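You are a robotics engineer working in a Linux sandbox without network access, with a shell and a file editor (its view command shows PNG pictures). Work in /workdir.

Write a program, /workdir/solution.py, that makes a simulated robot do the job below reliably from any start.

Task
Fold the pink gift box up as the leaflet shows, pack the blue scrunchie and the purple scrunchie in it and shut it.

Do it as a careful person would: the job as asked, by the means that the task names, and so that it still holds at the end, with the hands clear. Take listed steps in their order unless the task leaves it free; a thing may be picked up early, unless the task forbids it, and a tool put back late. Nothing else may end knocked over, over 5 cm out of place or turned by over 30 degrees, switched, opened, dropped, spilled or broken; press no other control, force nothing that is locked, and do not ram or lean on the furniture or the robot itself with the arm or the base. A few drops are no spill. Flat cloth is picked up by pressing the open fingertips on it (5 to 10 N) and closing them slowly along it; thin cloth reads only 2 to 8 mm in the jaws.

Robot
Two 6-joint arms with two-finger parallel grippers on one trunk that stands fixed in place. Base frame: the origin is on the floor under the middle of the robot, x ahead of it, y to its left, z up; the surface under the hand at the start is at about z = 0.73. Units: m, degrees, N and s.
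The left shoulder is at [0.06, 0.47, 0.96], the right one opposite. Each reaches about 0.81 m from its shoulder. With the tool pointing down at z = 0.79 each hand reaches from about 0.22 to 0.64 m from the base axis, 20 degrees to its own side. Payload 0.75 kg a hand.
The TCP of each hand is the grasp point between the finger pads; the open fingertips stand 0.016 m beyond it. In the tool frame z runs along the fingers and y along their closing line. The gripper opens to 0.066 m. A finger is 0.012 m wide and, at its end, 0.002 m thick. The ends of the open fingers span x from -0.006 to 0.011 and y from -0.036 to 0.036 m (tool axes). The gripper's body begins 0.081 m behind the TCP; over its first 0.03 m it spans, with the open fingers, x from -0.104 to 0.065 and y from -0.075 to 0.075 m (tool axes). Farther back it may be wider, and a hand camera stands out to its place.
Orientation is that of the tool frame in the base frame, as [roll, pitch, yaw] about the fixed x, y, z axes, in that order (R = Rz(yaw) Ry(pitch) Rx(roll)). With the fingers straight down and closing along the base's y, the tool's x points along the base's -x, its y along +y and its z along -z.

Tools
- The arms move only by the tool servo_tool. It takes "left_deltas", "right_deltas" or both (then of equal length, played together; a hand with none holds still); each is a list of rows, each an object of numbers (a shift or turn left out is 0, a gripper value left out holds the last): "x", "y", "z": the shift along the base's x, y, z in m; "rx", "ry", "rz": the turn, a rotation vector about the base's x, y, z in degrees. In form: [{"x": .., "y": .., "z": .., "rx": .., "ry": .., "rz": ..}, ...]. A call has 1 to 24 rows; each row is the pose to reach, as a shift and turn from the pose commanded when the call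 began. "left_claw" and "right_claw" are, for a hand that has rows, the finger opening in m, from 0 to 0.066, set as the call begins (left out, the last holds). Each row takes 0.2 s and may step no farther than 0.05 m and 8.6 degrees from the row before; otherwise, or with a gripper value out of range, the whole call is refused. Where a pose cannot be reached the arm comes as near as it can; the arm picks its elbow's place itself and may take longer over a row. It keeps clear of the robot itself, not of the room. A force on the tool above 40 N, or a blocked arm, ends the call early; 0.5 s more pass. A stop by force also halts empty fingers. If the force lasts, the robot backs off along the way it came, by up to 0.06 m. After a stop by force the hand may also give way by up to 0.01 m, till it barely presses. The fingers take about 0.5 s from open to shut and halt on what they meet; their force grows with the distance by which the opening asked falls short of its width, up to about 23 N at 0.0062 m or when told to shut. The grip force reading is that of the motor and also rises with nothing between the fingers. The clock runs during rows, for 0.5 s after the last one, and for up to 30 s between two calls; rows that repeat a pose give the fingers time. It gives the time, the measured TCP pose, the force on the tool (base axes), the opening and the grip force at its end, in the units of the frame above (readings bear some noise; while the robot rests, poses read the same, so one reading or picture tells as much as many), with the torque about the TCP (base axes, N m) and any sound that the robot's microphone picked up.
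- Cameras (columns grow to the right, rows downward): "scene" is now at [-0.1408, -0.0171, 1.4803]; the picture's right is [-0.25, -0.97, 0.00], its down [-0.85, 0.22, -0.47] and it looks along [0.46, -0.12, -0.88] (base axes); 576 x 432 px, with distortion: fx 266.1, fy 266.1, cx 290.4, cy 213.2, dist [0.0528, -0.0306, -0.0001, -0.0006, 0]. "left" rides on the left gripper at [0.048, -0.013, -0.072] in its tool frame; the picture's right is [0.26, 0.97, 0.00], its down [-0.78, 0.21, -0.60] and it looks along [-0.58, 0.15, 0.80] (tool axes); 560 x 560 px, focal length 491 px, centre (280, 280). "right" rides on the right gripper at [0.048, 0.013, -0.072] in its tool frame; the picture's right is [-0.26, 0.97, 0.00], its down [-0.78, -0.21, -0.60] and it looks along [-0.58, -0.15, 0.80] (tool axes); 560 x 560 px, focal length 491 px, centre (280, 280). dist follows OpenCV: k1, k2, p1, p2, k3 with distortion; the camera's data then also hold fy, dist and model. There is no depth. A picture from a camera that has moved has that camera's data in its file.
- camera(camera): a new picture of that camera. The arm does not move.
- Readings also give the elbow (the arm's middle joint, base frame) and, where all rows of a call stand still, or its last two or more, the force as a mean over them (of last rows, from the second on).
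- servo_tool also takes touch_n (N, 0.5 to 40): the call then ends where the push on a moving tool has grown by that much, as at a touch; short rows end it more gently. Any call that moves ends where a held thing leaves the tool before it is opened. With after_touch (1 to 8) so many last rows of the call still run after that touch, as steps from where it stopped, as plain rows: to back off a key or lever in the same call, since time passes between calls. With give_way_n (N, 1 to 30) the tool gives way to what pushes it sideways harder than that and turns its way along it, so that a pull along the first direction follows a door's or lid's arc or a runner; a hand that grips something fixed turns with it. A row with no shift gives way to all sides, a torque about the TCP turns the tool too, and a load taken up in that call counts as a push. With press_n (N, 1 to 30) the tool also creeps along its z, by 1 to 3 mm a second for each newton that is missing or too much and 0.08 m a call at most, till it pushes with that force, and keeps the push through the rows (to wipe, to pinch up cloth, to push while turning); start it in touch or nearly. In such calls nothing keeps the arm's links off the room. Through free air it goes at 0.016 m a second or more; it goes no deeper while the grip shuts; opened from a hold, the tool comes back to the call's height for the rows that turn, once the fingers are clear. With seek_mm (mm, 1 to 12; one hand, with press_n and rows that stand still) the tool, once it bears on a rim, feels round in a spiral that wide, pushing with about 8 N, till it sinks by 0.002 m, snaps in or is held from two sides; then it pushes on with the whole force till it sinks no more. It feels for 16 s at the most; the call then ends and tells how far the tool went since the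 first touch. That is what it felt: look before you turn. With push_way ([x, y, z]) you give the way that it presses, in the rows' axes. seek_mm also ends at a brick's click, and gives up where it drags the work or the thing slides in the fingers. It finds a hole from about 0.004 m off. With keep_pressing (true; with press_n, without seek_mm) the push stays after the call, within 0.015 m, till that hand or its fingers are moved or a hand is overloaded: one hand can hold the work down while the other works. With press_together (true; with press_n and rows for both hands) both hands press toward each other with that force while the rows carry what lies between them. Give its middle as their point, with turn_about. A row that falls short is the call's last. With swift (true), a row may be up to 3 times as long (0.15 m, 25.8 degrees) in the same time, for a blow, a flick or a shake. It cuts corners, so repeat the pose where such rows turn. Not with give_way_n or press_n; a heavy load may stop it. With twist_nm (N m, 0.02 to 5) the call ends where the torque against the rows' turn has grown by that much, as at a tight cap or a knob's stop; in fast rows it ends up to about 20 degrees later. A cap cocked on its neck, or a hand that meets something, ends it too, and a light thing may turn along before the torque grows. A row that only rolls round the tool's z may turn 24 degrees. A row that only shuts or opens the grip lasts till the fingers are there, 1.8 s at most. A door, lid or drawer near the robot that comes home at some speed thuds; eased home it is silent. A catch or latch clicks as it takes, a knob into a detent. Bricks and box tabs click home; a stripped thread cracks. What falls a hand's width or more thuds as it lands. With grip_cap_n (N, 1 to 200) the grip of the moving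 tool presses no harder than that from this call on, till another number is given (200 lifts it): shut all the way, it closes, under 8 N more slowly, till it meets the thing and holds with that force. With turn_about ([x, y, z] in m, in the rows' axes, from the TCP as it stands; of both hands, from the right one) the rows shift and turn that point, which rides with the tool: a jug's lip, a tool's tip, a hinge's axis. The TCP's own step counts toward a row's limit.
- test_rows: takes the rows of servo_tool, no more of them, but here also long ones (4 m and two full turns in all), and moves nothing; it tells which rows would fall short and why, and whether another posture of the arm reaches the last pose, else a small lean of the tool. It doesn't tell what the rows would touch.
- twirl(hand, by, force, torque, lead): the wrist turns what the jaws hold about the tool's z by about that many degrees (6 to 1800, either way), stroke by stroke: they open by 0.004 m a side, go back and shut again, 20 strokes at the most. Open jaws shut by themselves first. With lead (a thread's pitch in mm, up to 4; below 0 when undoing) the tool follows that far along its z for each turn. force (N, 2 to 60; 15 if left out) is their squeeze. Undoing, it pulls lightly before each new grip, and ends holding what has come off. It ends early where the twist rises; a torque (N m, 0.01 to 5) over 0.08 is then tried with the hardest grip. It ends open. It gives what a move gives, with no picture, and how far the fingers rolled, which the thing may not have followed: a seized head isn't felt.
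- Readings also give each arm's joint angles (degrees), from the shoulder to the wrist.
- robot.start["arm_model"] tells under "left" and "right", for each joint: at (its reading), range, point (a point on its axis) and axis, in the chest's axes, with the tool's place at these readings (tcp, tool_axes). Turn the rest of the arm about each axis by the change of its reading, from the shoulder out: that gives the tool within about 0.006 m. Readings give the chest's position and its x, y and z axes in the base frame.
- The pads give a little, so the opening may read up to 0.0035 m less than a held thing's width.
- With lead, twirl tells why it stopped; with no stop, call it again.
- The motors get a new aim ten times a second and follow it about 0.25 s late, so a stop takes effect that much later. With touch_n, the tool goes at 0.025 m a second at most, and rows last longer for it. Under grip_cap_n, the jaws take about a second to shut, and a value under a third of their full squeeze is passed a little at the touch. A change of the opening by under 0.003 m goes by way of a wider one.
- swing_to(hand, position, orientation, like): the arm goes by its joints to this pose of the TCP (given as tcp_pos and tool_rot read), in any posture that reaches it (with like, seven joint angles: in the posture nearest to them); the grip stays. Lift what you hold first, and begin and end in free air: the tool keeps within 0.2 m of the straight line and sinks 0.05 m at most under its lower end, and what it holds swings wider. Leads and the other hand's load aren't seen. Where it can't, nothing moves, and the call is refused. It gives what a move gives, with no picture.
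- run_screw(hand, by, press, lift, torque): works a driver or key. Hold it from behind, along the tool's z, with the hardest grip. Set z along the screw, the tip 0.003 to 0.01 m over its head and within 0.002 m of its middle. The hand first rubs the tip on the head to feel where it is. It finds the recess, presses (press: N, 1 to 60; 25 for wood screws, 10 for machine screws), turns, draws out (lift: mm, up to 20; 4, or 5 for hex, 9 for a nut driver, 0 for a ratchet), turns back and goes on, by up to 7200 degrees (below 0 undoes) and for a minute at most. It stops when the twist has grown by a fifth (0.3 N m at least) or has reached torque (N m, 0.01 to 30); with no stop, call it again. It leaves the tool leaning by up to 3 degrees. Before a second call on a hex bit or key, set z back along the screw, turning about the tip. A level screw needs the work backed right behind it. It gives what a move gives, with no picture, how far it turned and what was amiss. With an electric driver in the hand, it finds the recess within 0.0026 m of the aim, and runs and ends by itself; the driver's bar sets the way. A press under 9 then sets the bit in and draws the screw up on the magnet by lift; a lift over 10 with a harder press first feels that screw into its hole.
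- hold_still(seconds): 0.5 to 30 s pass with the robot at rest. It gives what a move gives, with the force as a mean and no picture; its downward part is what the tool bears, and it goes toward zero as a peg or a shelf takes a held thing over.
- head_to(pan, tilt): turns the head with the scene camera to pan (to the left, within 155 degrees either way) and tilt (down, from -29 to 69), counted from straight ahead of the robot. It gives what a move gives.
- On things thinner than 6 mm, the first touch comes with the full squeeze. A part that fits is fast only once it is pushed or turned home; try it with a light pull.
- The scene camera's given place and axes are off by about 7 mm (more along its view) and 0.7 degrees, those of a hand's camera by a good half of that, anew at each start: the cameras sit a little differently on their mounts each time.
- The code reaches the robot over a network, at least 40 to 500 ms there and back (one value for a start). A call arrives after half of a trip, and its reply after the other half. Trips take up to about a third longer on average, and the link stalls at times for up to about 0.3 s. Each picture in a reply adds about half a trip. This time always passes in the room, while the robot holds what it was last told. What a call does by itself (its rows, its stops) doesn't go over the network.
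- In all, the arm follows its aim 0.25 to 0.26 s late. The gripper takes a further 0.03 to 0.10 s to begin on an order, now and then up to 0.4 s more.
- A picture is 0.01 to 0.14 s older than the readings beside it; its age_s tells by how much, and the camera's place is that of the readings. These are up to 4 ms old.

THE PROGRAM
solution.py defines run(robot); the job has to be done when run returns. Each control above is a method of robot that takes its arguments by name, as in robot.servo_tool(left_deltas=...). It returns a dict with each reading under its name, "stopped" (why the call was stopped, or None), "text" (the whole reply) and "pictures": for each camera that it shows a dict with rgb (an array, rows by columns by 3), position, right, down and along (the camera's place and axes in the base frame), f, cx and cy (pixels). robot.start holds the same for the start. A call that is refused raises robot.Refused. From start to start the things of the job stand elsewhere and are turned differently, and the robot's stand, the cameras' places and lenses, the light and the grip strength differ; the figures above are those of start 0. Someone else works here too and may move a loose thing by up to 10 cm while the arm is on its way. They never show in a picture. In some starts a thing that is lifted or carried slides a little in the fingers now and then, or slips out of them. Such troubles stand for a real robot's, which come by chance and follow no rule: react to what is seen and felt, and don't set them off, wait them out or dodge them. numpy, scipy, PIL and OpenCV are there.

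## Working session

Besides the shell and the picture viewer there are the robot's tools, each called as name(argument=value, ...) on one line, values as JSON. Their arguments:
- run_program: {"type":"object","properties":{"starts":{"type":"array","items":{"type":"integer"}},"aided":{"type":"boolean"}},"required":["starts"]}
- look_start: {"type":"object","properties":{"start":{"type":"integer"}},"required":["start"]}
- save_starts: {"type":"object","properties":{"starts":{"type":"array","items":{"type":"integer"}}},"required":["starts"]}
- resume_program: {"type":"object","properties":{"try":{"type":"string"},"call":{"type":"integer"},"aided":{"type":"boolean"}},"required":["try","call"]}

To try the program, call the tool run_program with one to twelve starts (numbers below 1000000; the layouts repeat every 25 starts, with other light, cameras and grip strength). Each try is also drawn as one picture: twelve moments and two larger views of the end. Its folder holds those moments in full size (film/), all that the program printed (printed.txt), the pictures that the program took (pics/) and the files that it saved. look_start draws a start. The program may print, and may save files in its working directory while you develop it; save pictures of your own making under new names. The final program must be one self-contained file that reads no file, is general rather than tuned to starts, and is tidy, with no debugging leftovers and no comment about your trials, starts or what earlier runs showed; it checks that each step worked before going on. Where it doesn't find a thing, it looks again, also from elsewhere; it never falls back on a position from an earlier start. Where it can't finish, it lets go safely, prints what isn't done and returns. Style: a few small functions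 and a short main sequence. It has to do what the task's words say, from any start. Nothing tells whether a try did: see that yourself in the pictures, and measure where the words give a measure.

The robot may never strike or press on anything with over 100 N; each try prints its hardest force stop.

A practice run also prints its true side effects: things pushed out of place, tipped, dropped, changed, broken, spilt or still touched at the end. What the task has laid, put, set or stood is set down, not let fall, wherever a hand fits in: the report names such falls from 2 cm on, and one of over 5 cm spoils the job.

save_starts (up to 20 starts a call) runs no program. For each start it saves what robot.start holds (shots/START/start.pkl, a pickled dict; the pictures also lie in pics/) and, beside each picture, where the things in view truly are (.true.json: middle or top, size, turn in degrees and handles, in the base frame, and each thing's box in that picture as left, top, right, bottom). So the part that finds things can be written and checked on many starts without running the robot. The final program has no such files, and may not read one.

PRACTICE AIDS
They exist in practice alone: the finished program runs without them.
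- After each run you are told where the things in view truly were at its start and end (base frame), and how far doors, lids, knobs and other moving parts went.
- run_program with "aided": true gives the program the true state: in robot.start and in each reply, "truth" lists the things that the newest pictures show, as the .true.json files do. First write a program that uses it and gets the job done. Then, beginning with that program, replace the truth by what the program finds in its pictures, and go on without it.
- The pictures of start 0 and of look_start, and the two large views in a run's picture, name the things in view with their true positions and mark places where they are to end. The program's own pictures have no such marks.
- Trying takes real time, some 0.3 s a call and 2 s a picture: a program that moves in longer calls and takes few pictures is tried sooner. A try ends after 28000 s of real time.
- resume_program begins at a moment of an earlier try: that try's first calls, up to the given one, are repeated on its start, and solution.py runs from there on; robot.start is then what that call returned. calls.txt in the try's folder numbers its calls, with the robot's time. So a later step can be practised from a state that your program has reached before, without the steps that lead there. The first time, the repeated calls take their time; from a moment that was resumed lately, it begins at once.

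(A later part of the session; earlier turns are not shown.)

```bash
cd /workdir; cat src/d_fold.py
```

```text
# ---------------------------------------------------------------- ways to bend card

class Crease:
    """Poses for work at a crease: the jaws close across it and the fingers lean along it."""

    def __init__(self, point, out, along, lean):
        self.origin, self.out, along = (np.array([*v, 0.0]) for v in (point, out, along))
        z, x = along * sin(lean) - EZ * cos(lean), -along * cos(lean) - EZ * sin(lean)
        self.R, self.axis, self.along = np.c_[x, np.cross(z, x), z], np.cross(self.out, EZ), along
        self.corner = 7.5 if lean > 0 else -2.5

    def finger(self, w):
        """The lowest corner of the inner (w > 0) or outer (w < 0) fingertip, with the jaws |w| apart."""
        return np.array([self.corner, -np.sign(self.R[:, 1] @ self.out) * w / 2, 0])

    def pose(self, d, z, tilt=0, w=0):
        """That fingertip d beyond the crease at height z, the hand tilted inwards about the crease."""
        return frame(self.origin + self.out * d + EZ * z, rotm(self.axis * tilt) @ self.R) @ shift(*-self.finger(w))

    def view(self, d=15, back=25, z=80):
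        return shift(*-back * self.along) @ self.pose(d, z)


def pin(hand, pose, height=80):
    """Presses the shut fingertips on the card, unless they are there already. Tells whether the hand moved."""
    pose = hand.within_reach(pose)
    if hand.load.any() and norm(between(hand.aim(), pose)[:3]) < 7:
        return False
    hand.travel(shift(z=7) @ pose, 0, height)
    hand.go(pose)
    hand.stay(load=15)
    note('pin', hand)  #D
    return True


def level(hand, crease, d, w):
    """Feels for the card and for the table beside it; gives the tilt that sets one fingertip on each."""
    def feel(d, z, tilt, w):
        hand.go(crease.pose(d, z + 7, tilt, w), load=0, claw=abs(w))
        hand.go(*[crease.pose(d, z, tilt, w)] * 2, load=6)
        felt = apply(hand.at(), crease.finger(w))[2] - z
        hand.go(crease.pose(d, z + 7, tilt, w), load=0)
        log('  felt %.1f bias %.1f' % (felt, hand.bias))  #D
        return felt

    hand.bias = np.clip(hand.bias - feel(d, CARD, 2, w), -5, 5)
    return atan(np.clip(feel(d + w + 4, 0, -6, -w), 0, 2) - CARD, w)


def crimp(hand, crease, length, push, gap=5, last=33):
    """Starts a fold: one fingertip bears on the card inside the crease, the other grips the edge and lifts it."""
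    w = min(OPEN, length + 22)
    d = length + gap - w
    even = level(hand, crease, d, w)
    for lift in (-0.4, -1.2, 0.4):
        tilt = even + atan(lift, w)
        hand.go(crease.pose(d, 10, tilt, w), load=0, claw=w)
        hand.go(*[crease.pose(d, CARD, tilt, w)] * 2, load=6)
        hand.go(*[crease.pose(d, CARD, tilt, w - gap - 1)] * 3, load=9, claw=w - 20, cap=9)
        note(' shut', hand)  #D
        hand.go(*[crease.pose(d, CARD, tilt + t, w - gap - 2) for t in np.arange(0.4, 3.3, 0.4)], load=push)
        for tilt in (14, 24, last):
            hand.go(crease.pose(d, CARD + 0.06 * tilt, tilt, hand.width), claw=w - 26 if tilt > 20 else None)
            held = hand.width > hand.claw + 2
            if not held:
                break
        note(' crimp %d' % tilt, hand)  #D
        hand.go(crease.pose(d, CARD + 0.06 * tilt, tilt, hand.width), load=2)
        hand.go(crease.pose(d, 9, tilt, w - 6), crease.pose(d, 11, tilt, w), crease.pose(d, 12, 3, w),
                load=0, claw=w, cap=FULL_GRIP)
        if held or tilt > 20:
            return


def sweep(hand, crease, length, start, end, presses, w, radius, tilt):
    """The outer finger gets under a lifted edge and bends the panel so far over that it springs back upright."""
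    def pose(t, bite=0):
        if t <= 90:
            z = 1.5 + length * sin(t) - np.interp(t, [40, 90], [15, 11])
            return crease.pose(length * cos(t) + 1.5 * sin(t) - bite, max(3.5, z), -4, -w)
        r = np.interp(t, [90, 125], [length - 11, radius])
        return crease.pose(*r * ray(t) + 1.5 * ray(t - 90) + [0, 1.5], np.interp(t, [90, 130], [-4, tilt]), -w)

    start = max(start, 16)
    hand.go(shift(z=10) @ pose(start, -8), pose(start, -8), load=0, claw=w)
    hand.go(*[pose(t, 4 * (t < 50)) for t in np.linspace(start, end, 14)], step=10)
    with suppress(Blocked):
        for end, force in presses:
            hand.go(*[pose(end)] * 2, load=force * (EZ * cos(end) - crease.out * sin(end)), fix=8 * (end > 150))
    note(' swept', hand)  #D
    hand.go(*[pose(t) for t in np.linspace(end, 70, 9)], pose(70, -12), load=0)


def shove(hand, crease, length, start, end, spiral=0.0):
    """The shut fingers slide under a lifted edge and push the panel over."""
    tilt, slope = -38, 63

    def pose(t, back=0):
        face = 1.5 * ray(t - 90) + [0, 1.5]
        if t < slope:
            edge = length * ray(t) + face
            d, z = edge - min(12, (edge[1] - 4) / sin(slope)) * ray(slope)
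        else:
            d, z = (length - 12 - (t - slope) * spiral) * ray(t) + face
        return crease.pose(d - 2 * cos(180 + tilt) + back, max(3.5, z - 2 * sin(180 + tilt)), tilt)

    hand.travel(shift(z=20) @ pose(start, 8), 0, 60)
    hand.go(pose(start, 8), *[pose(t) for t in np.linspace(start, end, 18)], step=10)
    note(' shoved', hand)  #D
    hand.go(*[pose(t) for t in np.linspace(end, 70, 6)], pose(70, 12))


def pinch(hand, crease, z):
    """Takes an upright wall between the fingers; tells whether it is there."""
    hand.travel(crease.pose(4, z), 52)
    hand.go(*[crease.pose(0, z)] * 4, claw=0, cap=FULL_GRIP)
    note(' pinch', hand)  #D
    return 0.8 < hand.width < 14


def let_go(hand):
    hand.stay(3, claw=52)
    hand.rise()


# ---------------------------------------------------------------- the steps of the leaflet

SIDES = {-1: 'near ', 1: 'far '}
# Where the box's middle has to be for a step: how far from the table's edge and the robot at least, and the leeway.
MIDDLE = (62, 368, 24)
EDGE_WORK = {-1: (128, 386, 22), 1: (67, 360, 16)}
EAR_WORK = {-1: (98, 368, 26), 1: (67, 360, 24)}


def bench(rig, needs):
    x = max(rig.edge + needs[0], needs[1]) + needs[2] / 2
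    return np.array([x, -40 - 0.8 * max(0, x - 390), 0])


def carry(rig, needs):
    """Drags the box by an upright side till it lies square where a step needs it."""
    eyes, goal = rig.eyes, bench(rig, needs)

    def way(hand, grip):
        """The box's places on its way and the hand's poses there, as far as the arm goes with ease."""
        places = np.linspace(eyes.x[BOX], goal, 9)
        poses = [inv(eyes.box()) @ flat(*place) @ grip.pose(0, 22) for place in places]
        n = np.argmax([hand.strain(pose) > 4 for pose in poses] + [True])
        return places[:n], poses[:n]

    def drag():
        options = [(rig.hands[::end], Crease((s * 86.5, end * 20), (s, 0), (0, -end), lean), s, end)
                   for end in (-1, 1) for lean in (10, 25) for s in SIDES if eyes.fold(SIDES[s] + 'side') > 60]
        (hand, other), grip, s, end = max(options, key=lambda o: len(way(o[0][0], o[1])[0]))
        view = Crease((s * 86.5, end * 20), (s, 0), (0, -end), 5).view(-15, 50)
        other.park()
        hand.inspect(view)
        places, poses = way(hand, grip)
        log('drag', hand.name, s, len(places))  #D
        if poses and pinch(hand, grip, 20):
            hand.go(*poses, shift(z=-2) @ poses[-1])
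            eyes.assume(BOX, places[-1], [8, 8, 3])
        let_go(hand)
        hand.inspect(view)
        if hand is rig.left:
            hand.park()

    rig.repeat('moving the box', lambda: (np.abs(eyes.x[BOX] - goal) < [needs[2] / 2, 16, 5]).all(), drag, 5)


def fold_panel(hand, view, name, upright, start, finish, needs):
    """Crimps a panel while it lies flat, then bends it over, till it stands."""
    eyes = hand.eyes

    def stands():
        hand.inspect(view, name)
        return eyes.fold(name) > upright

    def bend():
        angle = eyes.fold(name)
        if needs and (np.abs(eyes.x[BOX] - bench(hand.rig, needs)) > [needs[2] / 2 + 10, 25, 9]).any():
            return carry(hand.rig, needs)
        eyes.expect(name, max(angle, 0))
        start() if angle < 7 else finish(angle)
        eyes.expect(name, 15 if angle < 7 else upright + 12)

    if needs:
        carry(hand.rig, needs)
    hand.rig.repeat('folding the ' + name, stands, bend, 7)


def side_work(rig, s, end):
    """The hand at that end of a side with its crease, and the other hand with the spot that it holds down."""
    hand, holder = rig.hands[::end]
    R = leaning(0, end * 41) if s > 0 else leaning(-12, end * 37)
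    spot = pointing(-s * 28, -end * 55, CARD, R)
    return hand, Crease((s * 86.5, end * 42), (s, 0), (0, -end), 12), holder, spot


def side_strain(rig, s, end):
    hand, crease, holder, spot = side_work(rig, s, end)
    poses = crease.pose(54, 0, -6, -OPEN), crease.pose(-12, 5, 33, 54), crease.pose(-40, 16, -22, -60)
    return holder.strain(spot) + sum(map(hand.strain, poses)) + s + end


def fold_side(rig, s, end, needs=None):
    eyes, name = rig.eyes, SIDES[s] + 'side'
    hand, crease, holder, spot = side_work(rig, s, end)

    def hold():
        if pin(holder, spot):
            hand.inspect(crease.view())

    def start():
        hold()
        crimp(hand, crease, 49, 23 if s > 0 else 18)

    def finish(angle):
        hold()
        sweep(hand, crease, 49, angle, 135, ((142, 12), (151, 20), (160, 22), (162, 22)), 60, 43, -22)
        for ear in ('front ear', 'back ear'):
            eyes.expect(SIDES[s] + ear, -38)

    fold_panel(hand, crease.view(), name, 76, start, finish, needs)
    holder.rise()
    if hand is rig.left:
        hand.park()


def fold_ear(rig, s, end):
    """One hand pinches the side while the other swings its ear round against it."""
    eyes, name = rig.eyes, SIDES[s] + ('front ear' if end < 0 else 'back ear')
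    hand, holder, y, z = (rig.right, rig.left, 45, 15) if end < 0 else (rig.left, rig.right, -22, 24)
    side, R = Crease((s * 86.5, y), (s, 0), (0, end), 37), leaning(16 if s > 0 else -22, -end * 40)
    view = Crease((s * 45, end * 95), (s, 0), (0, -end), 5).view(0, 45, 110)

    def pose(t):
        r = np.interp(t, [90, 170], [34, 29])
        return pointing(s * (86.5 - r * sin(t) - 6.5 * sin(max(0, t - 90))), end * (60.7 + r * cos(t)), 32, R)

    def swing():
        if pinch(holder, side, z):
            if end < 0 and eyes.fold(SIDES[s] + 'back ear') < 0:
                eyes.expect(SIDES[s] + 'back ear', -23)
            hand.travel(pose(-72), 0)
            hand.go(*[pose(t) for t in np.linspace(-55, 178, 18)])
            hand.stay(4, load=4 * s * EX)
            note(' ear', hand, holder)  #D
            eyes.expect(name, 90)
            hand.go(*[pose(t) for t in np.linspace(160, 62, 6)], load=0)
            hand.rise()
        let_go(holder)

    def folded():
        carry(rig, EAR_WORK[s])
        hand.travel(view, OPEN)
        holder.travel(side.pose(4, 80), 52)
        hand.inspect(view, name)
        return eyes.fold(name) > 70

    rig.repeat('folding the ' + name, folded, swing)


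def fold_inner_wall(rig):
    """Stands the inner wall up. The bend goes into the creases on either side of the narrow top strip."""
    hand, R = rig.right, leaning(0, -38)
    top, inner = Crease((0, -112.9), (0, -1), (1, 0), 4), Crease((15, -119.9), (0, -1), (1, 0), -5)

    def start():
        rig.eyes.expect('top', 2, 2)
        if pin(rig.left, pointing(0, 90, CARD, R)):
            hand.inspect(top.view())
        crimp(hand, top, 53.8, 18, gap=4)

    def finish(angle):
        hand.travel(inner.pose(60, 60, -38), 0, 60)
        pin(rig.left, pointing(0, -80, CARD, R))
        shove(hand, inner, 46.8, max(11, angle), 168, 0.05)
        rig.eyes.expect('top', 28, 12)
        hand.rise(60)
        pin(rig.left, pointing(5, 15, CARD, leaning(0, -42)), 25)

    rig.left.park()
    fold_panel(hand, top.view(), 'inner', 36, start, finish, MIDDLE)


def lift_front(rig):
    """Lifts the front wall off the table by the upright inner wall."""
    hand, crease = rig.right, Crease((22, -64.1), (0, -1), (1, 0), -5)

    def pose(t):
        return crease.pose(*48.8 * ray(t) + 7 * ray(t + 5) + 29 * ray(93 + 0.47 * t) + [0, 1.5], 0.47 * t)

    hand.travel(crease.pose(55, 32), 50)
    hand.go(*[crease.pose(53, 32)] * 4, claw=0)
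    hand.go(*[pose(t) for t in (*np.linspace(0, 46, 7), 34, 22)])
    hand.stay(claw=60)
    rig.eyes.expect('front', 15)


FRONT = Crease((52, -62.1), (0, -1), (1, 0), -8)


def raise_front(hand, start):
    """The outer finger gets under the front wall and stands it up."""
    def pose(t):
        d, z = np.interp(t, [20, 50, 90], [48, 42, 39]) * ray(t) + 1.5 * ray(t - 90) + [0, 1.5]
        return FRONT.pose(d, z - np.interp(t, [20, 50], [9, 0]), np.interp(t, [20, 50], [-40, -45]), -OPEN)

    start = np.clip(start - 10, 20, 50)
    first = shift(y=-np.interp(start, [20, 35], [18, 0])) @ pose(start)
    hand.go(first @ shift(z=-60), first, load=0, claw=OPEN)
    hand.go(*map(pose, np.linspace(start, 50, 4)), step=10)
    for angles in ((60, 70), (80, 90), (90,)):
        hand.go(*map(pose, angles), step=10, fix=10)
    note(' raised', hand)  #D


def roll_front(hand):
    """The closing jaws roll the inner wall down over the ears. Tells whether the two walls have met."""
    for z, tilt, w in ((39, -45, 56), (39, -46, 47), (35, -42, 43), (31, -35, 39), (29, -25, 32), (27, -15, 24),
                       (26, -5, 16), (26, 0, 0)):
        hand.go(*[FRONT.pose(1.5, z, tilt, -max(w, 10))] * 2, claw=w, fix=5 * (w > 40))
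        note(' down', hand)  #D
    for _ in range(5):
        if hand.width < 10:
            return True
        hand.go(*[FRONT.pose(1.5, min(hand.at()[2, 3] + 1, 40), 0, -10)] * 4)
        note(' eased', hand)  #D
    return False


def press_ridge(rig, forces):
    presser, R = rig.left, leaning(8, -25, 270)
    if not presser.load.any():
        presser.travel(pointing(-45, -59, 60, R), 0)
        presser.go(*[pointing(-45, -59, 52, R)] * 2)
        presser.go(*[pointing(-45, -59, 54, R)] * 2, load=12)
    with suppress(Blocked):
        for force in forces:
            if not rig.clicked:
                presser.go(*[pointing(-45, -58, 52, R)] * 2, load=force)
                note(' ridge', rig.right, presser)  #D


def seat_front(rig):
    """The other hand presses the rolled wall down till its tabs click into their slots."""
    hand = rig.right
    hand.go(*[FRONT.pose(1.5, hand.at()[2, 3] - 5, 0, -10)] * 3, load=12)
    note(' pushed', hand)  #D
    held = FRONT.pose(1.5, hand.at()[2, 3] - 1, 0, -10)
    hand.go(held, held, load=0)
    rig.left.rise()
    hand.go(held, held, fix=4)
    note(' held', hand)  #D
    press_ridge(rig, ())
    hand.stay(claw=7)
    press_ridge(rig, (18, 23))
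    with suppress(Blocked):
        hand.stay(claw=30)
    note(' released', hand, rig.left)  #D


def fold_front(rig):
    hand, eyes, pressed = rig.right, rig.eyes, []
    close, wide = Crease((20, -64.1), (0, -1), (1, 0), -5).view(45, 45, 100), Crease((0, -95), (1, 0), (0, 1), 5).view(0, 45, 125)

    def locked():
        if eyes.fold('front') > 30:
            hand.inspect(wide, 'front', height=125)
        else:
            hand.inspect(close, 'front')
        return eyes.fold('front') > 78 and (rig.clicked or len(pressed) > 2)

    def fold():
        if eyes.fold('front') < 78:
            pin(rig.left, pointing(5, 15, CARD, leaning(0, -42)))
            hand.inspect(close)
            if eyes.fold('front') < 9:
                return lift_front(rig)
            rig.clicked, start = False, eyes.fold('front')
            eyes.expect('front', 50)
            raise_front(hand, start)
            if not roll_front(hand):
                return hand.back_out()
            seat_front(rig)
        else:
            rig.left.inspect(Crease((-30, 20), (1, 0), (0, -1), 15).view(0, 0, 110))
        press_ridge(rig, (24, 28, 32))
        pressed.append(rig.clicked)
        rig.left.rise(90)
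        rig.left.travel(pointing(-18, 60, 90, leaning(0, -42)))
        hand.rise()
        for name, angle in (('front', 90), ('top', 83), ('inner', 97)):
            eyes.expect(name, angle)

    rig.repeat('locking the front wall', locked, fold, 7)


def fold_wing(rig, s):
    hand, name = rig.left, SIDES[s] + 'wing'
    crease = Crease((s * 82, 198), (s, 0), (0, -s), 5.5 * s)
    spot = pointing(-62, 123, CARD, leaning(30, 22, 150)) if s > 0 else pointing(10, 122, CARD, leaning(0, 40))
    view = crease.view(0, 10)

    def hold():
        if pin(rig.right, spot):
            hand.inspect(view)

    def start():
        hold()
        crimp(hand, crease, 40.6, 22 if s > 0 else 18, last=31)

    def finish(angle):
        hold()
        sweep(hand, crease, 40.6, angle, 160, ((170, 4), (180, 8)), 50, 32, -10)

    fold_panel(hand, view, name, 80, start, finish, EDGE_WORK[s])
    rig.right.travel(pointing(0, 40, 90, leaning(0, 40)))


ON_BASE = pointing(8, -2, CARD, leaning(0, 24))


def fold_flap(rig):
    hand, crease = rig.left, Crease((0, 231.1), (0, 1), (1, 0), 4)

    def start():
        if pin(rig.right, ON_BASE):
            hand.inspect(crease.view())
        crimp(hand, crease, 39.3, 18)

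    def finish(angle):
        hand.travel(crease.pose(50, 60, -38), 0, 60)
        pin(rig.right, pointing(-8, 152, CARD, leaning(0, 33)))
        shove(hand, crease, 39.3, max(14, angle), 152)
        hand.rise(60)
        rig.right.travel(above(ON_BASE, 80))

    fold_panel(hand, crease.view(), 'flap', 58, start, finish, MIDDLE)


BACK = Crease((0, 64.1), (0, 1), (1, 0), 8)


def behind(point, tilt, w):
    """A fingertip's back against the outside of the back wall or lid."""
    return BACK.pose(*point - 2 * ray(180 + tilt), tilt, w)


def under_lid(t, w, back=0):
    """A fingertip under the lid while it and the back wall lean at angle t."""
    radius = (114 if w else 132) + t / 12
    return behind(radius * ray(t) + 1.5 * ray(t - 90) + [back, 1.5], np.interp(t, [25, 47, 90], [-52, -46, -40]), w)


def lift_back(rig):
    """Lifts the lid and the back wall by the flap, keeping them taut."""
    hand, flap = rig.left, rig.eyes.fold('flap')

    def pose(t, away=0):
        slope = flap + t * min(1, (118 - flap) / 58)
        d, z = (167 + min(3, t / 5)) * ray(t) + (24 + away) * ray(slope) + [0, 1.5]
        return BACK.pose(d, z, slope - 90)

    hand.go(pose(0, 40), pose(0), claw=40)
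    hand.stay(4, claw=0)
    hand.go(*[pose(t) for t in (*np.linspace(0, 58, 8), 48, 38, 28, 20)])
    hand.go(pose(20), pose(20), pose(20, 35), claw=50)
    rig.eyes.expect('back', 17)
    rig.eyes.expect('flap', flap - 6)


def raise_back(rig, start):
    hand = rig.left
    hand.go(behind(np.array([215, 150]), -30, 0), under_lid(start - 3, 0, 60), under_lid(start - 3, 0), claw=0)
    hand.go(*[under_lid(t, 0) for t in np.linspace(start, 93, 10)])
    note(' back up', hand, rig.right)  #D
    hand.go(*[under_lid(t, 0) for t in np.linspace(80, 33, 6)], under_lid(30, 0, 70))
    rig.eyes.expect('back', 33)


LID_VIEW = BACK.view(165, 60, 170)


def fold_back(rig):
    def raised():
        rig.left.inspect(LID_VIEW, 'back', height=170)
        return rig.eyes.fold('back') > 27

    def fold():
        if pin(rig.right, ON_BASE):
            rig.left.inspect(LID_VIEW, height=170)
        lift_back(rig) if rig.eyes.fold('back') < 11 else raise_back(rig, rig.eyes.fold('back'))

    rig.repeat('raising the back wall', raised, fold, 5)
    rig.right.rise()


def over_lid(t):
    """The upper fingertip on the outside of the lid, folded by t with the back wall upright."""
    return behind(np.interp(t, [0, 30, 60], [72, 45, 35]) * ray(90 + t) + 1.5 * ray(t) + [0, 50.5], -40, 44)


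def on_flap(lid, flap, away=0):
    """The shut fingertips on the outside of the flap."""
    y, z = 118 * ray(90 + lid) + 19 * ray(90 + lid + flap) + (1.5 + away) * ray(lid + flap) + [64.1, WALL]
    return pointing(0, y, z, leaning(0, 50))


def fold_lid_over(rig):
    """The right hand holds the front wall while the left one raises the back wall and bends the lid over."""
    left, right, start = rig.left, rig.right, rig.eyes.fold('back')
    pin(right, pointing(0, -59, 52, leaning(0, 42)))
    right.stay(load=np.array([0, 5, -16]))
    if rig.eyes.fold('lid') < 25:
        left.go(behind(np.array([215, 170]), -30, 0), under_lid(start, 44, 70), under_lid(start, 44), claw=44)
        left.go(*[under_lid(t, 44) for t in np.linspace(start + 5, 90, 7)])
        left.go(*map(over_lid, (10, 20, 30)), fix=6)
    else:
        left.go(behind(np.array([170, 170]), -30, 0), shift(y=90) @ over_lid(30), claw=44)
        left.go(over_lid(30), step=10)
    rig.eyes.expect('back', 50)
    rig.eyes.expect('lid', 40)
    left.go(over_lid(40), over_lid(50), fix=6)
    note(' over', left, right)  #D
    right.rise(58)
    right.go(pointing(0, -105, 85, leaning(0, 42)))
    left.go(*[over_lid(58)] * 2, fix=6)


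def tuck_flap(rig):
    """The right hand steers the flap in behind the front wall while the left one lowers the lid."""
    left, right, flap = rig.left, rig.right, min(rig.eyes.fold('flap'), 68) - 3
    right.go(on_flap(58, flap, 30), on_flap(58, flap, 5))
    right.go(*[on_flap(58, t) for t in np.linspace(flap, 80, 5)])
    left.trim = np.zeros(6)
    for lid, flap, lead in ((60, 88, 0), (62, 100, 0), (64, 112, 2), (70, 112, 5), (76, 108, 8), (77, 107, 12)):
        rig.play({right: right.line([on_flap(lid, flap)] * 2), left: left.line([over_lid(lid + lead)] * 2)})
        note(' tuck', left, right)  #D
    right.go(on_flap(77, 107, 12), pointing(0, -70, 100, leaning(0, 50)))


def press_lid(rig):
    right, R = rig.right, leaning(0, 25)
    right.go(pointing(0, -40, 100, R), claw=0)
    for z in (70, 60, 52):
        right.go(*[pointing(0, -42, z, R)] * 2)
    right.stay(load=12)
    note(' pressed', rig.left, right)  #D
    if rig.left.aim()[2, 3] < 100:
        rig.left.go(shift(0, 40, 70) @ rig.left.aim())
    right.rise(100)
    for name, angle in (('back', 88), ('lid', 91), ('flap', 88)):
        rig.eyes.expect(name, angle)


def shut_lid(rig):
    eyes, front_view = rig.eyes, pointing(-50, -95, 110, leaning(0, 36))

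    def slope():
        return 180 - eyes.fold('back') - eyes.fold('lid')

    def shut():
        if slope() > 20:
            return False
        rig.right.travel(front_view, OPEN)
        rig.left.park(height=170)
        rig.take(rig.robot.hold_still(seconds=4))
        shot = rig.shoot('right')
        keep(rig, ('lid',)); aim = rig.right.aim()  #D
        seen = eyes.see(shot, ['lid'])
        seen_log(rig.right, seen, aim, ('lid', 'back'))  #D
        good, bad = eyes.agreement(shot, eyes.x)
        if not seen or bad > 0.12 * good or slope() > 16:
            for name, angle in (('back', 50), ('lid', 50), ('flap', 30)):
                eyes.expect(name, angle, 10)
            rig.find_box()
        return slope() < 5

    def close():
        if slope() > 20:
            carry(rig, MIDDLE)
            rig.left.inspect(LID_VIEW, *['back', 'lid', 'flap'][:3 if eyes.fold('lid') > 15 else 1], height=170)
            rig.right.inspect(pointing(-45, -75, 100, leaning(0, 42)))
            fold_lid_over(rig)
            tuck_flap(rig)
        press_lid(rig)

    rig.repeat('shutting the lid', shut, close)
```

```bash
cd /workdir; cat src/e_job.py src/z_dbg.py; cat build.py o.sh s.sh mk.sh ed.py
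```

```text
# ---------------------------------------------------------------- the scrunchies

COLOURS = ('blue', 'purple')


def find_scrunchie(rig, colour):
    for shot in rig.views():
        place = rig.eyes.scrunchie(shot, colour)
        log('scene', colour, place, truth_of(rig, colour + ' scrunchie'))  #D
        if place is not None:
            return place
    raise Unfinished('the %s scrunchie was not found' % colour)


def reaching(hand, place, z, azimuth=None):
    """The open jaws round a place, leaning outwards as far as the arm's reach needs."""
    out = place - SHOULDER[hand.name][:2]
    lean = np.interp(norm(out), [300, 400, 580, 640, 720], [0, 10, 10, 26, 50])
    R = rotm(EZ * (atan(out[1], out[0]) if azimuth is None else azimuth)) @ leaning(lean, 0)
    return inv(hand.eyes.box()) @ frame((*place, z + 5 * sin(lean)), R) @ shift(x=-2.5)


def pick(rig, colour, place):
    """Tries to take a scrunchie between the fingers of the nearer hand; gives that hand if it has it."""
    hand = rig.left if place[1] > rig.eyes.x[BOX][1] else rig.right
    for _ in range(3):
        grasp = reaching(hand, place, 3)
        hand.travel(above(shift(*25 * grasp[:3, 0]) @ grasp, 80), OPEN, 160)
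        hand.stay()
        seen = rig.eyes.scrunchie(rig.shoot(hand.name), colour)
        log(hand.name, colour, seen)  #D
        if seen is None or norm(seen - place) < 15:
            break
        place = seen
    if seen is not None:
        grasp = reaching(hand, seen, 3)
        hand.go(grasp @ shift(z=-35), grasp @ shift(z=-20))
        hand.go(grasp, grasp, step=8)
        hand.stay(6, claw=0, cap=14)
        hand.go(grasp @ shift(z=-40), step=10)
        note(' lifted', hand)  #D
        if hand.width > 8:
            return hand
    hand.park(height=160)


def set_down(hand, pose):
    hand.travel(above(pose, 70), height=160)
    if hand.width > 8:
        hand.go(pose, pose, step=12)
        hand.stay(3, claw=min(OPEN, max(hand.width + 8, 62)))
        note(' set down', hand)  #D
    hand.stay(1, cap=FULL_GRIP)
    hand.park(height=160)


def in_the_way(rig, places):
    """Which places the blank would sweep over or the fingers would need."""
    outline = cv2.convexHull(POINTS[:, :2].astype(np.float32))
    benches = [bench(rig, needs) for needs in EDGE_WORK.values()]
    boxes = [(flat(*place), 55) for place in benches]
    boxes += [(flat(*place), 36) for goal in benches for place in np.linspace(rig.eyes.x[BOX], goal, 5)[1:-1]]
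    return np.array([any(cv2.pointPolygonTest(outline, apply(inv(box), (*p, 0))[:2].tolist(), True) > -margin
                         for box, margin in boxes) for p in places])


def free_spot(rig, place):
    """The nearest bare bit of table that is out of the way and well off the leaflet."""
    shot = rig.shoot('scene')
    table, places = rig.eyes.table_view(shot, shot.table)
    pink = rig.eyes.table_view(shot, shot.pink)[0] > 0.9
    table = (table > 0.5) | (norm(places - place, axis=2) < 45)
    leaflet = pink & (places[..., 0] > rig.eyes.x[BOX][0] + 225)
    room = [4 * cv2.distanceTransform(m.astype(np.uint8), cv2.DIST_L2, 5) for m in (table, ~leaflet)]
    shoulder = SHOULDER['left' if place[1] > 0 else 'right'][:2]
    spots = places[(room[0] > 50) & (room[1] > 150) & (places[..., 0] > 290) & (norm(places - shoulder, axis=2) < 620)]
    spots = spots[np.argsort(norm(spots - place, axis=1))][:3000:3]
    spots = spots[~in_the_way(rig, spots) & ~in_the_way(rig, spots - [0, 10 * np.sign(place[1])])]
    return spots[0] if len(spots) else None


def clear_away(rig, colour):
    """Moves a scrunchie aside if the folding needs its place."""
    move = {}

    def clear():
        place = find_scrunchie(rig, colour)
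        move.update(place=place, spot=free_spot(rig, place) if in_the_way(rig, [place])[0] else None)
        log('clear', colour, move)  #D
        return move['spot'] is None

    def shift_aside():
        hand = pick(rig, colour, move['place'])
        if hand:
            set_down(hand, reaching(hand, move['spot'], 4))

    rig.repeat('moving the %s scrunchie aside' % colour, clear, shift_aside, 5)


def pack(rig):
    places = {}

    def inside(colour):
        return apply(inv(rig.eyes.box()), (*places[colour], 0))

    def loose():
        return [colour for colour in COLOURS if (np.abs(inside(colour)[:2]) > [75, 50]).any()]

    def packed():
        for hand in rig.hands:
            hand.park(height=160)
        rig.find_box()
        places.update({colour: find_scrunchie(rig, colour) for colour in COLOURS})
        return not loose()

    def put_in():
        hand = pick(rig, loose()[0], places[loose()[0]])
        if hand:
            half, azimuth = (-1, -90) if hand is rig.left else (1, 0)
            for colour in set(COLOURS) - set(loose()):
                half = -np.sign(inside(colour)[0])
            place = apply(rig.eyes.box(), (35 * half, 3, 0))[:2]
            set_down(hand, reaching(hand, place, CARD + 5, rig.eyes.x[BOX][2] + azimuth))

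    rig.repeat('packing the scrunchies', packed, put_in, 9)


# ---------------------------------------------------------------- the job

def survey(rig):
    """Finds the blank and the table's edge; mirrors the world if the lid lies to the right."""
    for way in (-1, 1):
        for hand in rig.hands:
            hand.park()
        rig.eyes.x[BOX] = bench(rig, MIDDLE)
        shot = rig.find_box(180)
        if cos(rig.eyes.x[BOX][2]) > 0:
            break
        rig.orient(way)
    bare, places = rig.eyes.table_view(shot, shot.table | shot.pink)
    edges = [places[np.argmax(column > 0.5), 0, 0] for column in np.where(places[..., 0] > 200, bare, 0)[:, 100:230].T]
    rig.edge = np.clip(np.percentile(edges, 35), 200, 310)
    log('edge', rig.edge)  #D
    calibrate(rig.left, 1)
    calibrate(rig.right, -1)


def calibrate(hand, end):
    """Looks at the blank from several sides to learn the errors of an arm and its camera."""
    eyes, shots = hand.eyes, []
    views = ((-50, 130, 0, -10, 180), (-20, 170, 0, -20, 110), (-70, 60, 5, -35, 160), (0, 130, -15, -10, 200),
             (-60, 150, 0, -20, 130), (-40, 100, 0, -25, 170))
    for x, y, lean_x, lean_y, camera in views:
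        R = rotm(-EZ * eyes.x[BOX][2]) @ leaning(lean_x, end * lean_y, end * camera)
        shots.append(hand.inspect(pointing(x, end * y + 40, 110, R), height=110))
        if len(shots) > 3 and eyes.see_fingers(shots):
            log('fingers', eyes.last[0], eyes.last[1].ravel(), eyes.x[JOINTS[hand.name]], eyes.x[MOUNT[hand.name]])  #D
            return hand.park()
    raise Unfinished('the fingertips could not be made out')


def clear_table(rig):
    for colour in COLOURS:
        clear_away(rig, colour)


def fold_sides(rig):
    """The first side is folded where the blank lies; it then serves as a handle."""
    s, end = min(((s, end) for s in SIDES for end in (-1, 1)), key=lambda way: side_strain(rig, *way))
    log('first', s, end, [round(side_strain(rig, s, e)) for s in SIDES for e in (-1, 1)])  #D
    fold_side(rig, s, end)
    fold_side(rig, -s, -1, EDGE_WORK[-s])


def fold_ears(rig):
    for s in (1, -1):
        for end in (-1, 1):
            fold_ear(rig, s, end)


def fold_wings(rig):
    for s in (1, -1):
        fold_wing(rig, s)


STEPS = {'finding the blank': survey, 'clearing the table': clear_table, 'the sides': fold_sides, 'the ears': fold_ears,
         'the inner wall': fold_inner_wall, 'the front wall': fold_front, 'the wings': fold_wings, 'the flap': fold_flap,
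         'the back wall': fold_back, 'the scrunchies': pack, 'the lid': shut_lid}


def run(robot):
    #R rig, todo = Rig(robot), list(STEPS)
    rig, todo = resumed(robot)  #D
    try:
        while todo:
            if mark(rig, len(STEPS) - len(todo), todo[0]): break  #D
            STEPS[todo[0]](rig)
            todo.pop(0)
    except (Unfinished, Blocked, robot.Refused) as trouble:
        print('Stopped (%s: %s). Not done: %s.' % (type(trouble).__name__, trouble, ', '.join(todo)))
        log('UNFINISHED', repr(trouble), todo[0])  #D
        for hand in rig.hands:
            hand.back_out()
    for hand in rig.hands:
        with suppress(Blocked):
            hand.park(height=170)
    rig.shoot('scene'); note('END')  #D




import pickle, base64
np.set_printoptions(precision=1, suppress=True, linewidth=200)
DBG = dict(n=0, truth={}, shown={}, rig=None)
SHORT = {'front wall': 'front', 'wall top': 'top', 'inner wall': 'inner', 'back wall': 'back', 'lid': 'lid', 'lid flap': 'flap'}
def log(*a):
    with open('log.txt', 'a') as f: print(*a, file=f)
def took(r):
    DBG['n'] += 1; DBG['click'] = DBG.get('click') or 'click' in r['text']
    for t in r.get('truth', []): DBG['truth'][t['name']] = t
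    if r.get('stopped') or 'out of reach' in r['text']: log(DBG['n'], 'STOP', r['stopped'], [l[:150] for l in r['text'].split('\n') if 'reach' in l])
def true_folds():
    rig = DBG['rig']; m = rig.mirror[1, 1] if rig else 1; out = {}
    for n, t in DBG['truth'].items():
        if 'now' in t:
            n = n[14:]; out[SHORT.get(n) or n.replace('lid wing', 'wing').replace('left', 'near' if m > 0 else 'far').replace('right', 'far' if m > 0 else 'near')] = t['now']
    return out
def truth_of(rig, name):
    t = DBG['truth'].get(name)
    return None if t is None else np.r_[np.array(t['centre'][:2]) * [1e3, 1e3 * rig.mirror[1, 1]], t['yaw'] if rig.mirror[1, 1] > 0 else (360 - t['yaw']) % 360 - 180]
def ab(n): return n if ' ' not in n else ''.join(w[0] for w in n.split())
def changes():
    out = []
    for n, v in true_folds().items():
        if abs(v - DBG['shown'].get(n, 0)) >= 2.5: DBG['shown'][n] = v; out.append('%s=%.0f' % (ab(n), v))
    if DBG['click']: out.append('CLICK'); DBG['click'] = False
    return ' '.join(out)
def I(v): return '[' + ' '.join('%.0f' % x for x in v) + ']'
def note(tag, *hands):
    log(DBG['n'], tag, *['%s%s w%.1f F%.0f' % (h.name[0], I(between(h.aim(), h.at())[:3]), h.width, h.force[2]) for h in hands], changes())
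def seen_log(hand, ok, aim, doubted):
    e = hand.eyes; DBG['rig'] = hand.rig; t = truth_of(hand.rig, 'pink gift box'); T = true_folds()
    H = jacobian(lambda x: (inv(flat(*x[BOX])) @ tcp(hand.name, hand.q + e.errors(hand.name, x)) @ shift(z=TIP))[:3, 3], e.x, range(45), [.01] * 45)
    off = ['%s:%.0f/%.0f' % (ab(n), e.fold(n), T.get(n, np.nan)) for n in PANELS if n in doubted or (n in T and abs(e.fold(n) - T[n]) > 7)]
    log(DBG['n'], 'look' if ok else 'BADLOOK', hand.name[0], I(e.last), 'jump', I(between(aim, hand.aim())[:3]), 'sd%.1f' % np.sqrt(np.diag(H @ e.P[:45, :45] @ H.T)).max(), I(e.x[BOX]), '' if t is None else 'err' + I(e.x[BOX] - t), *off, changes())
    if CHEAT:
        if not ok: e.x, e.P = DBG['before']
        for n in PANELS:
            if n in T and abs(e.fold(n) - T[n]) > 7 and n in doubted: e.expect(n, T[n], 3)
    return ok or CHEAT
def keep(rig, doubted):
    e = rig.eyes; DBG['rig'] = rig; DBG['before'] = e.x.copy(), e.P.copy()
    if KEEP: pickle.dump(dict(shot=DBG['shot'], x=e.x, P=e.P, touched=e.touched, doubted=doubted, folds=true_folds(), box=truth_of(rig, 'pink gift box')), open('look%03d.pkl' % DBG['n'], 'wb'))
def plain(o): return {k: v for k, v in o.__dict__.items() if k not in ('rig', 'eyes', 'robot', 'hands', 'left', 'right', 'steps', 'reply')}
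def mark(rig, k, name):
    DBG['rig'] = rig; log('==', k, name, 'call', DBG['n'])
    pickle.dump((k, DBG['n'], [plain(o) for o in (rig, rig.eyes, rig.left, rig.right)]), open('mark%d.pkl' % k, 'wb')); return k > LAST
def resumed(robot):
    if not RESUME: return Rig(robot), list(STEPS)
    k, n, S = pickle.loads(base64.b64decode(RESUME)); rig = Rig.__new__(Rig); rig.robot = robot; rig.eyes = Eyes()
    rig.left, rig.right = rig.hands = [Hand.__new__(Hand) for _ in 'lr']
    for o, s in zip((rig, rig.eyes, rig.left, rig.right), S): o.__dict__.update(s)
    for h in rig.hands: h.rig, h.eyes = rig, rig.eyes
    DBG['rig'] = rig; DBG['n'] = n
    rig.reply = robot.start
    return rig, list(STEPS)[k:]
import sys, base64, pickle, glob
src = ''.join(open(f).read() for f in sorted(glob.glob('src/*.py'))); res = ''; last = 99
for a in sys.argv[1:]:
    if a.endswith('.pkl'): res = base64.b64encode(open(a, 'rb').read()).decode(); print('resume at call', pickle.load(open(a, 'rb'))[1])
    elif a[0] != '-': last = int(a)
open('solution.py', 'w').write(src + 'RESUME = %r\nLAST = %d\nCHEAT = %r\nKEEP = %r\n' % (res, last, '-c' in sys.argv, '-n' not in sys.argv))
# overview of the last run
N=$(ls -d runs/* | tail -1 | cut -c6-8); for d in runs/${N}_*; do echo "$d $(grep -c 'left the tool' $d/log.txt) slips"; grep "BAD\|UNFIN\|BLOCK\|STOP\|END\|resync" $d/log.txt | grep -v "left the tool" | sed 's/STOP stopped/STOP/; s/ (the readings are.*//; s/the force on the tool passed its limit/force/' | cut -c1-130 | head -${1:-7}; done
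# sh s.sh run_start from to : log between step marks
D=$(ls -d runs/$1 | tail -1); awk -v a="$2" -v b="$3" '/^== /{on=($2>=a && $2<=b)} on' $D/log.txt | sed 's/STOP stopped/STOP/; s/; the commanded pose.*//; s/ (the readings are.*//; s/the force on the tool passed its limit/force/; s/the held thing left the tool/left/; s/ hand)/)/; s/jump /j/; s/ sd[0-9.]*//' | cut -c1-130
# mock: sh mk.sh LAST layouts...
L=$1; shift; cat src/*.py > tmp/msol.py; printf "RESUME = ''\nLAST = $L\nCHEAT = False\nKEEP = False\n" >> tmp/msol.py
echo "$@" | tr ' ' '\n' | xargs -P 2 -I{} sh -c 'python3 mock2.py {} > tmp/mk{}.txt 2>&1'
for k in "$@"; do cat tmp/mk$k.txt; done | grep -v "shove:\|lift_front\|REACH [a-z]* -57[0-4]" | cut -c1-220
import glob
def rep(a, b, n=1):
    hits = [f for f in sorted(glob.glob('/workdir/src/*.py')) if a in open(f).read()]; c = sum(open(f).read().count(a) for f in hits)
    assert c == n or (n == 0 and c), (c, a)
    for f in hits: s = open(f).read().replace(a, b); open(f, 'w').write(s)
def swap(start, end, new):
    """replace from start up to (not including) end"""
    f = [f for f in sorted(glob.glob('/workdir/src/*.py')) if start in open(f).read()]; assert len(f) == 1, (f, start); s = open(f[0]).read(); assert s.count(start) == 1, start
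    a = s.index(start); b = s.index(end, a + 1) if end else len(s); open(f[0], 'w').write(s[:a] + new + s[b:])
```

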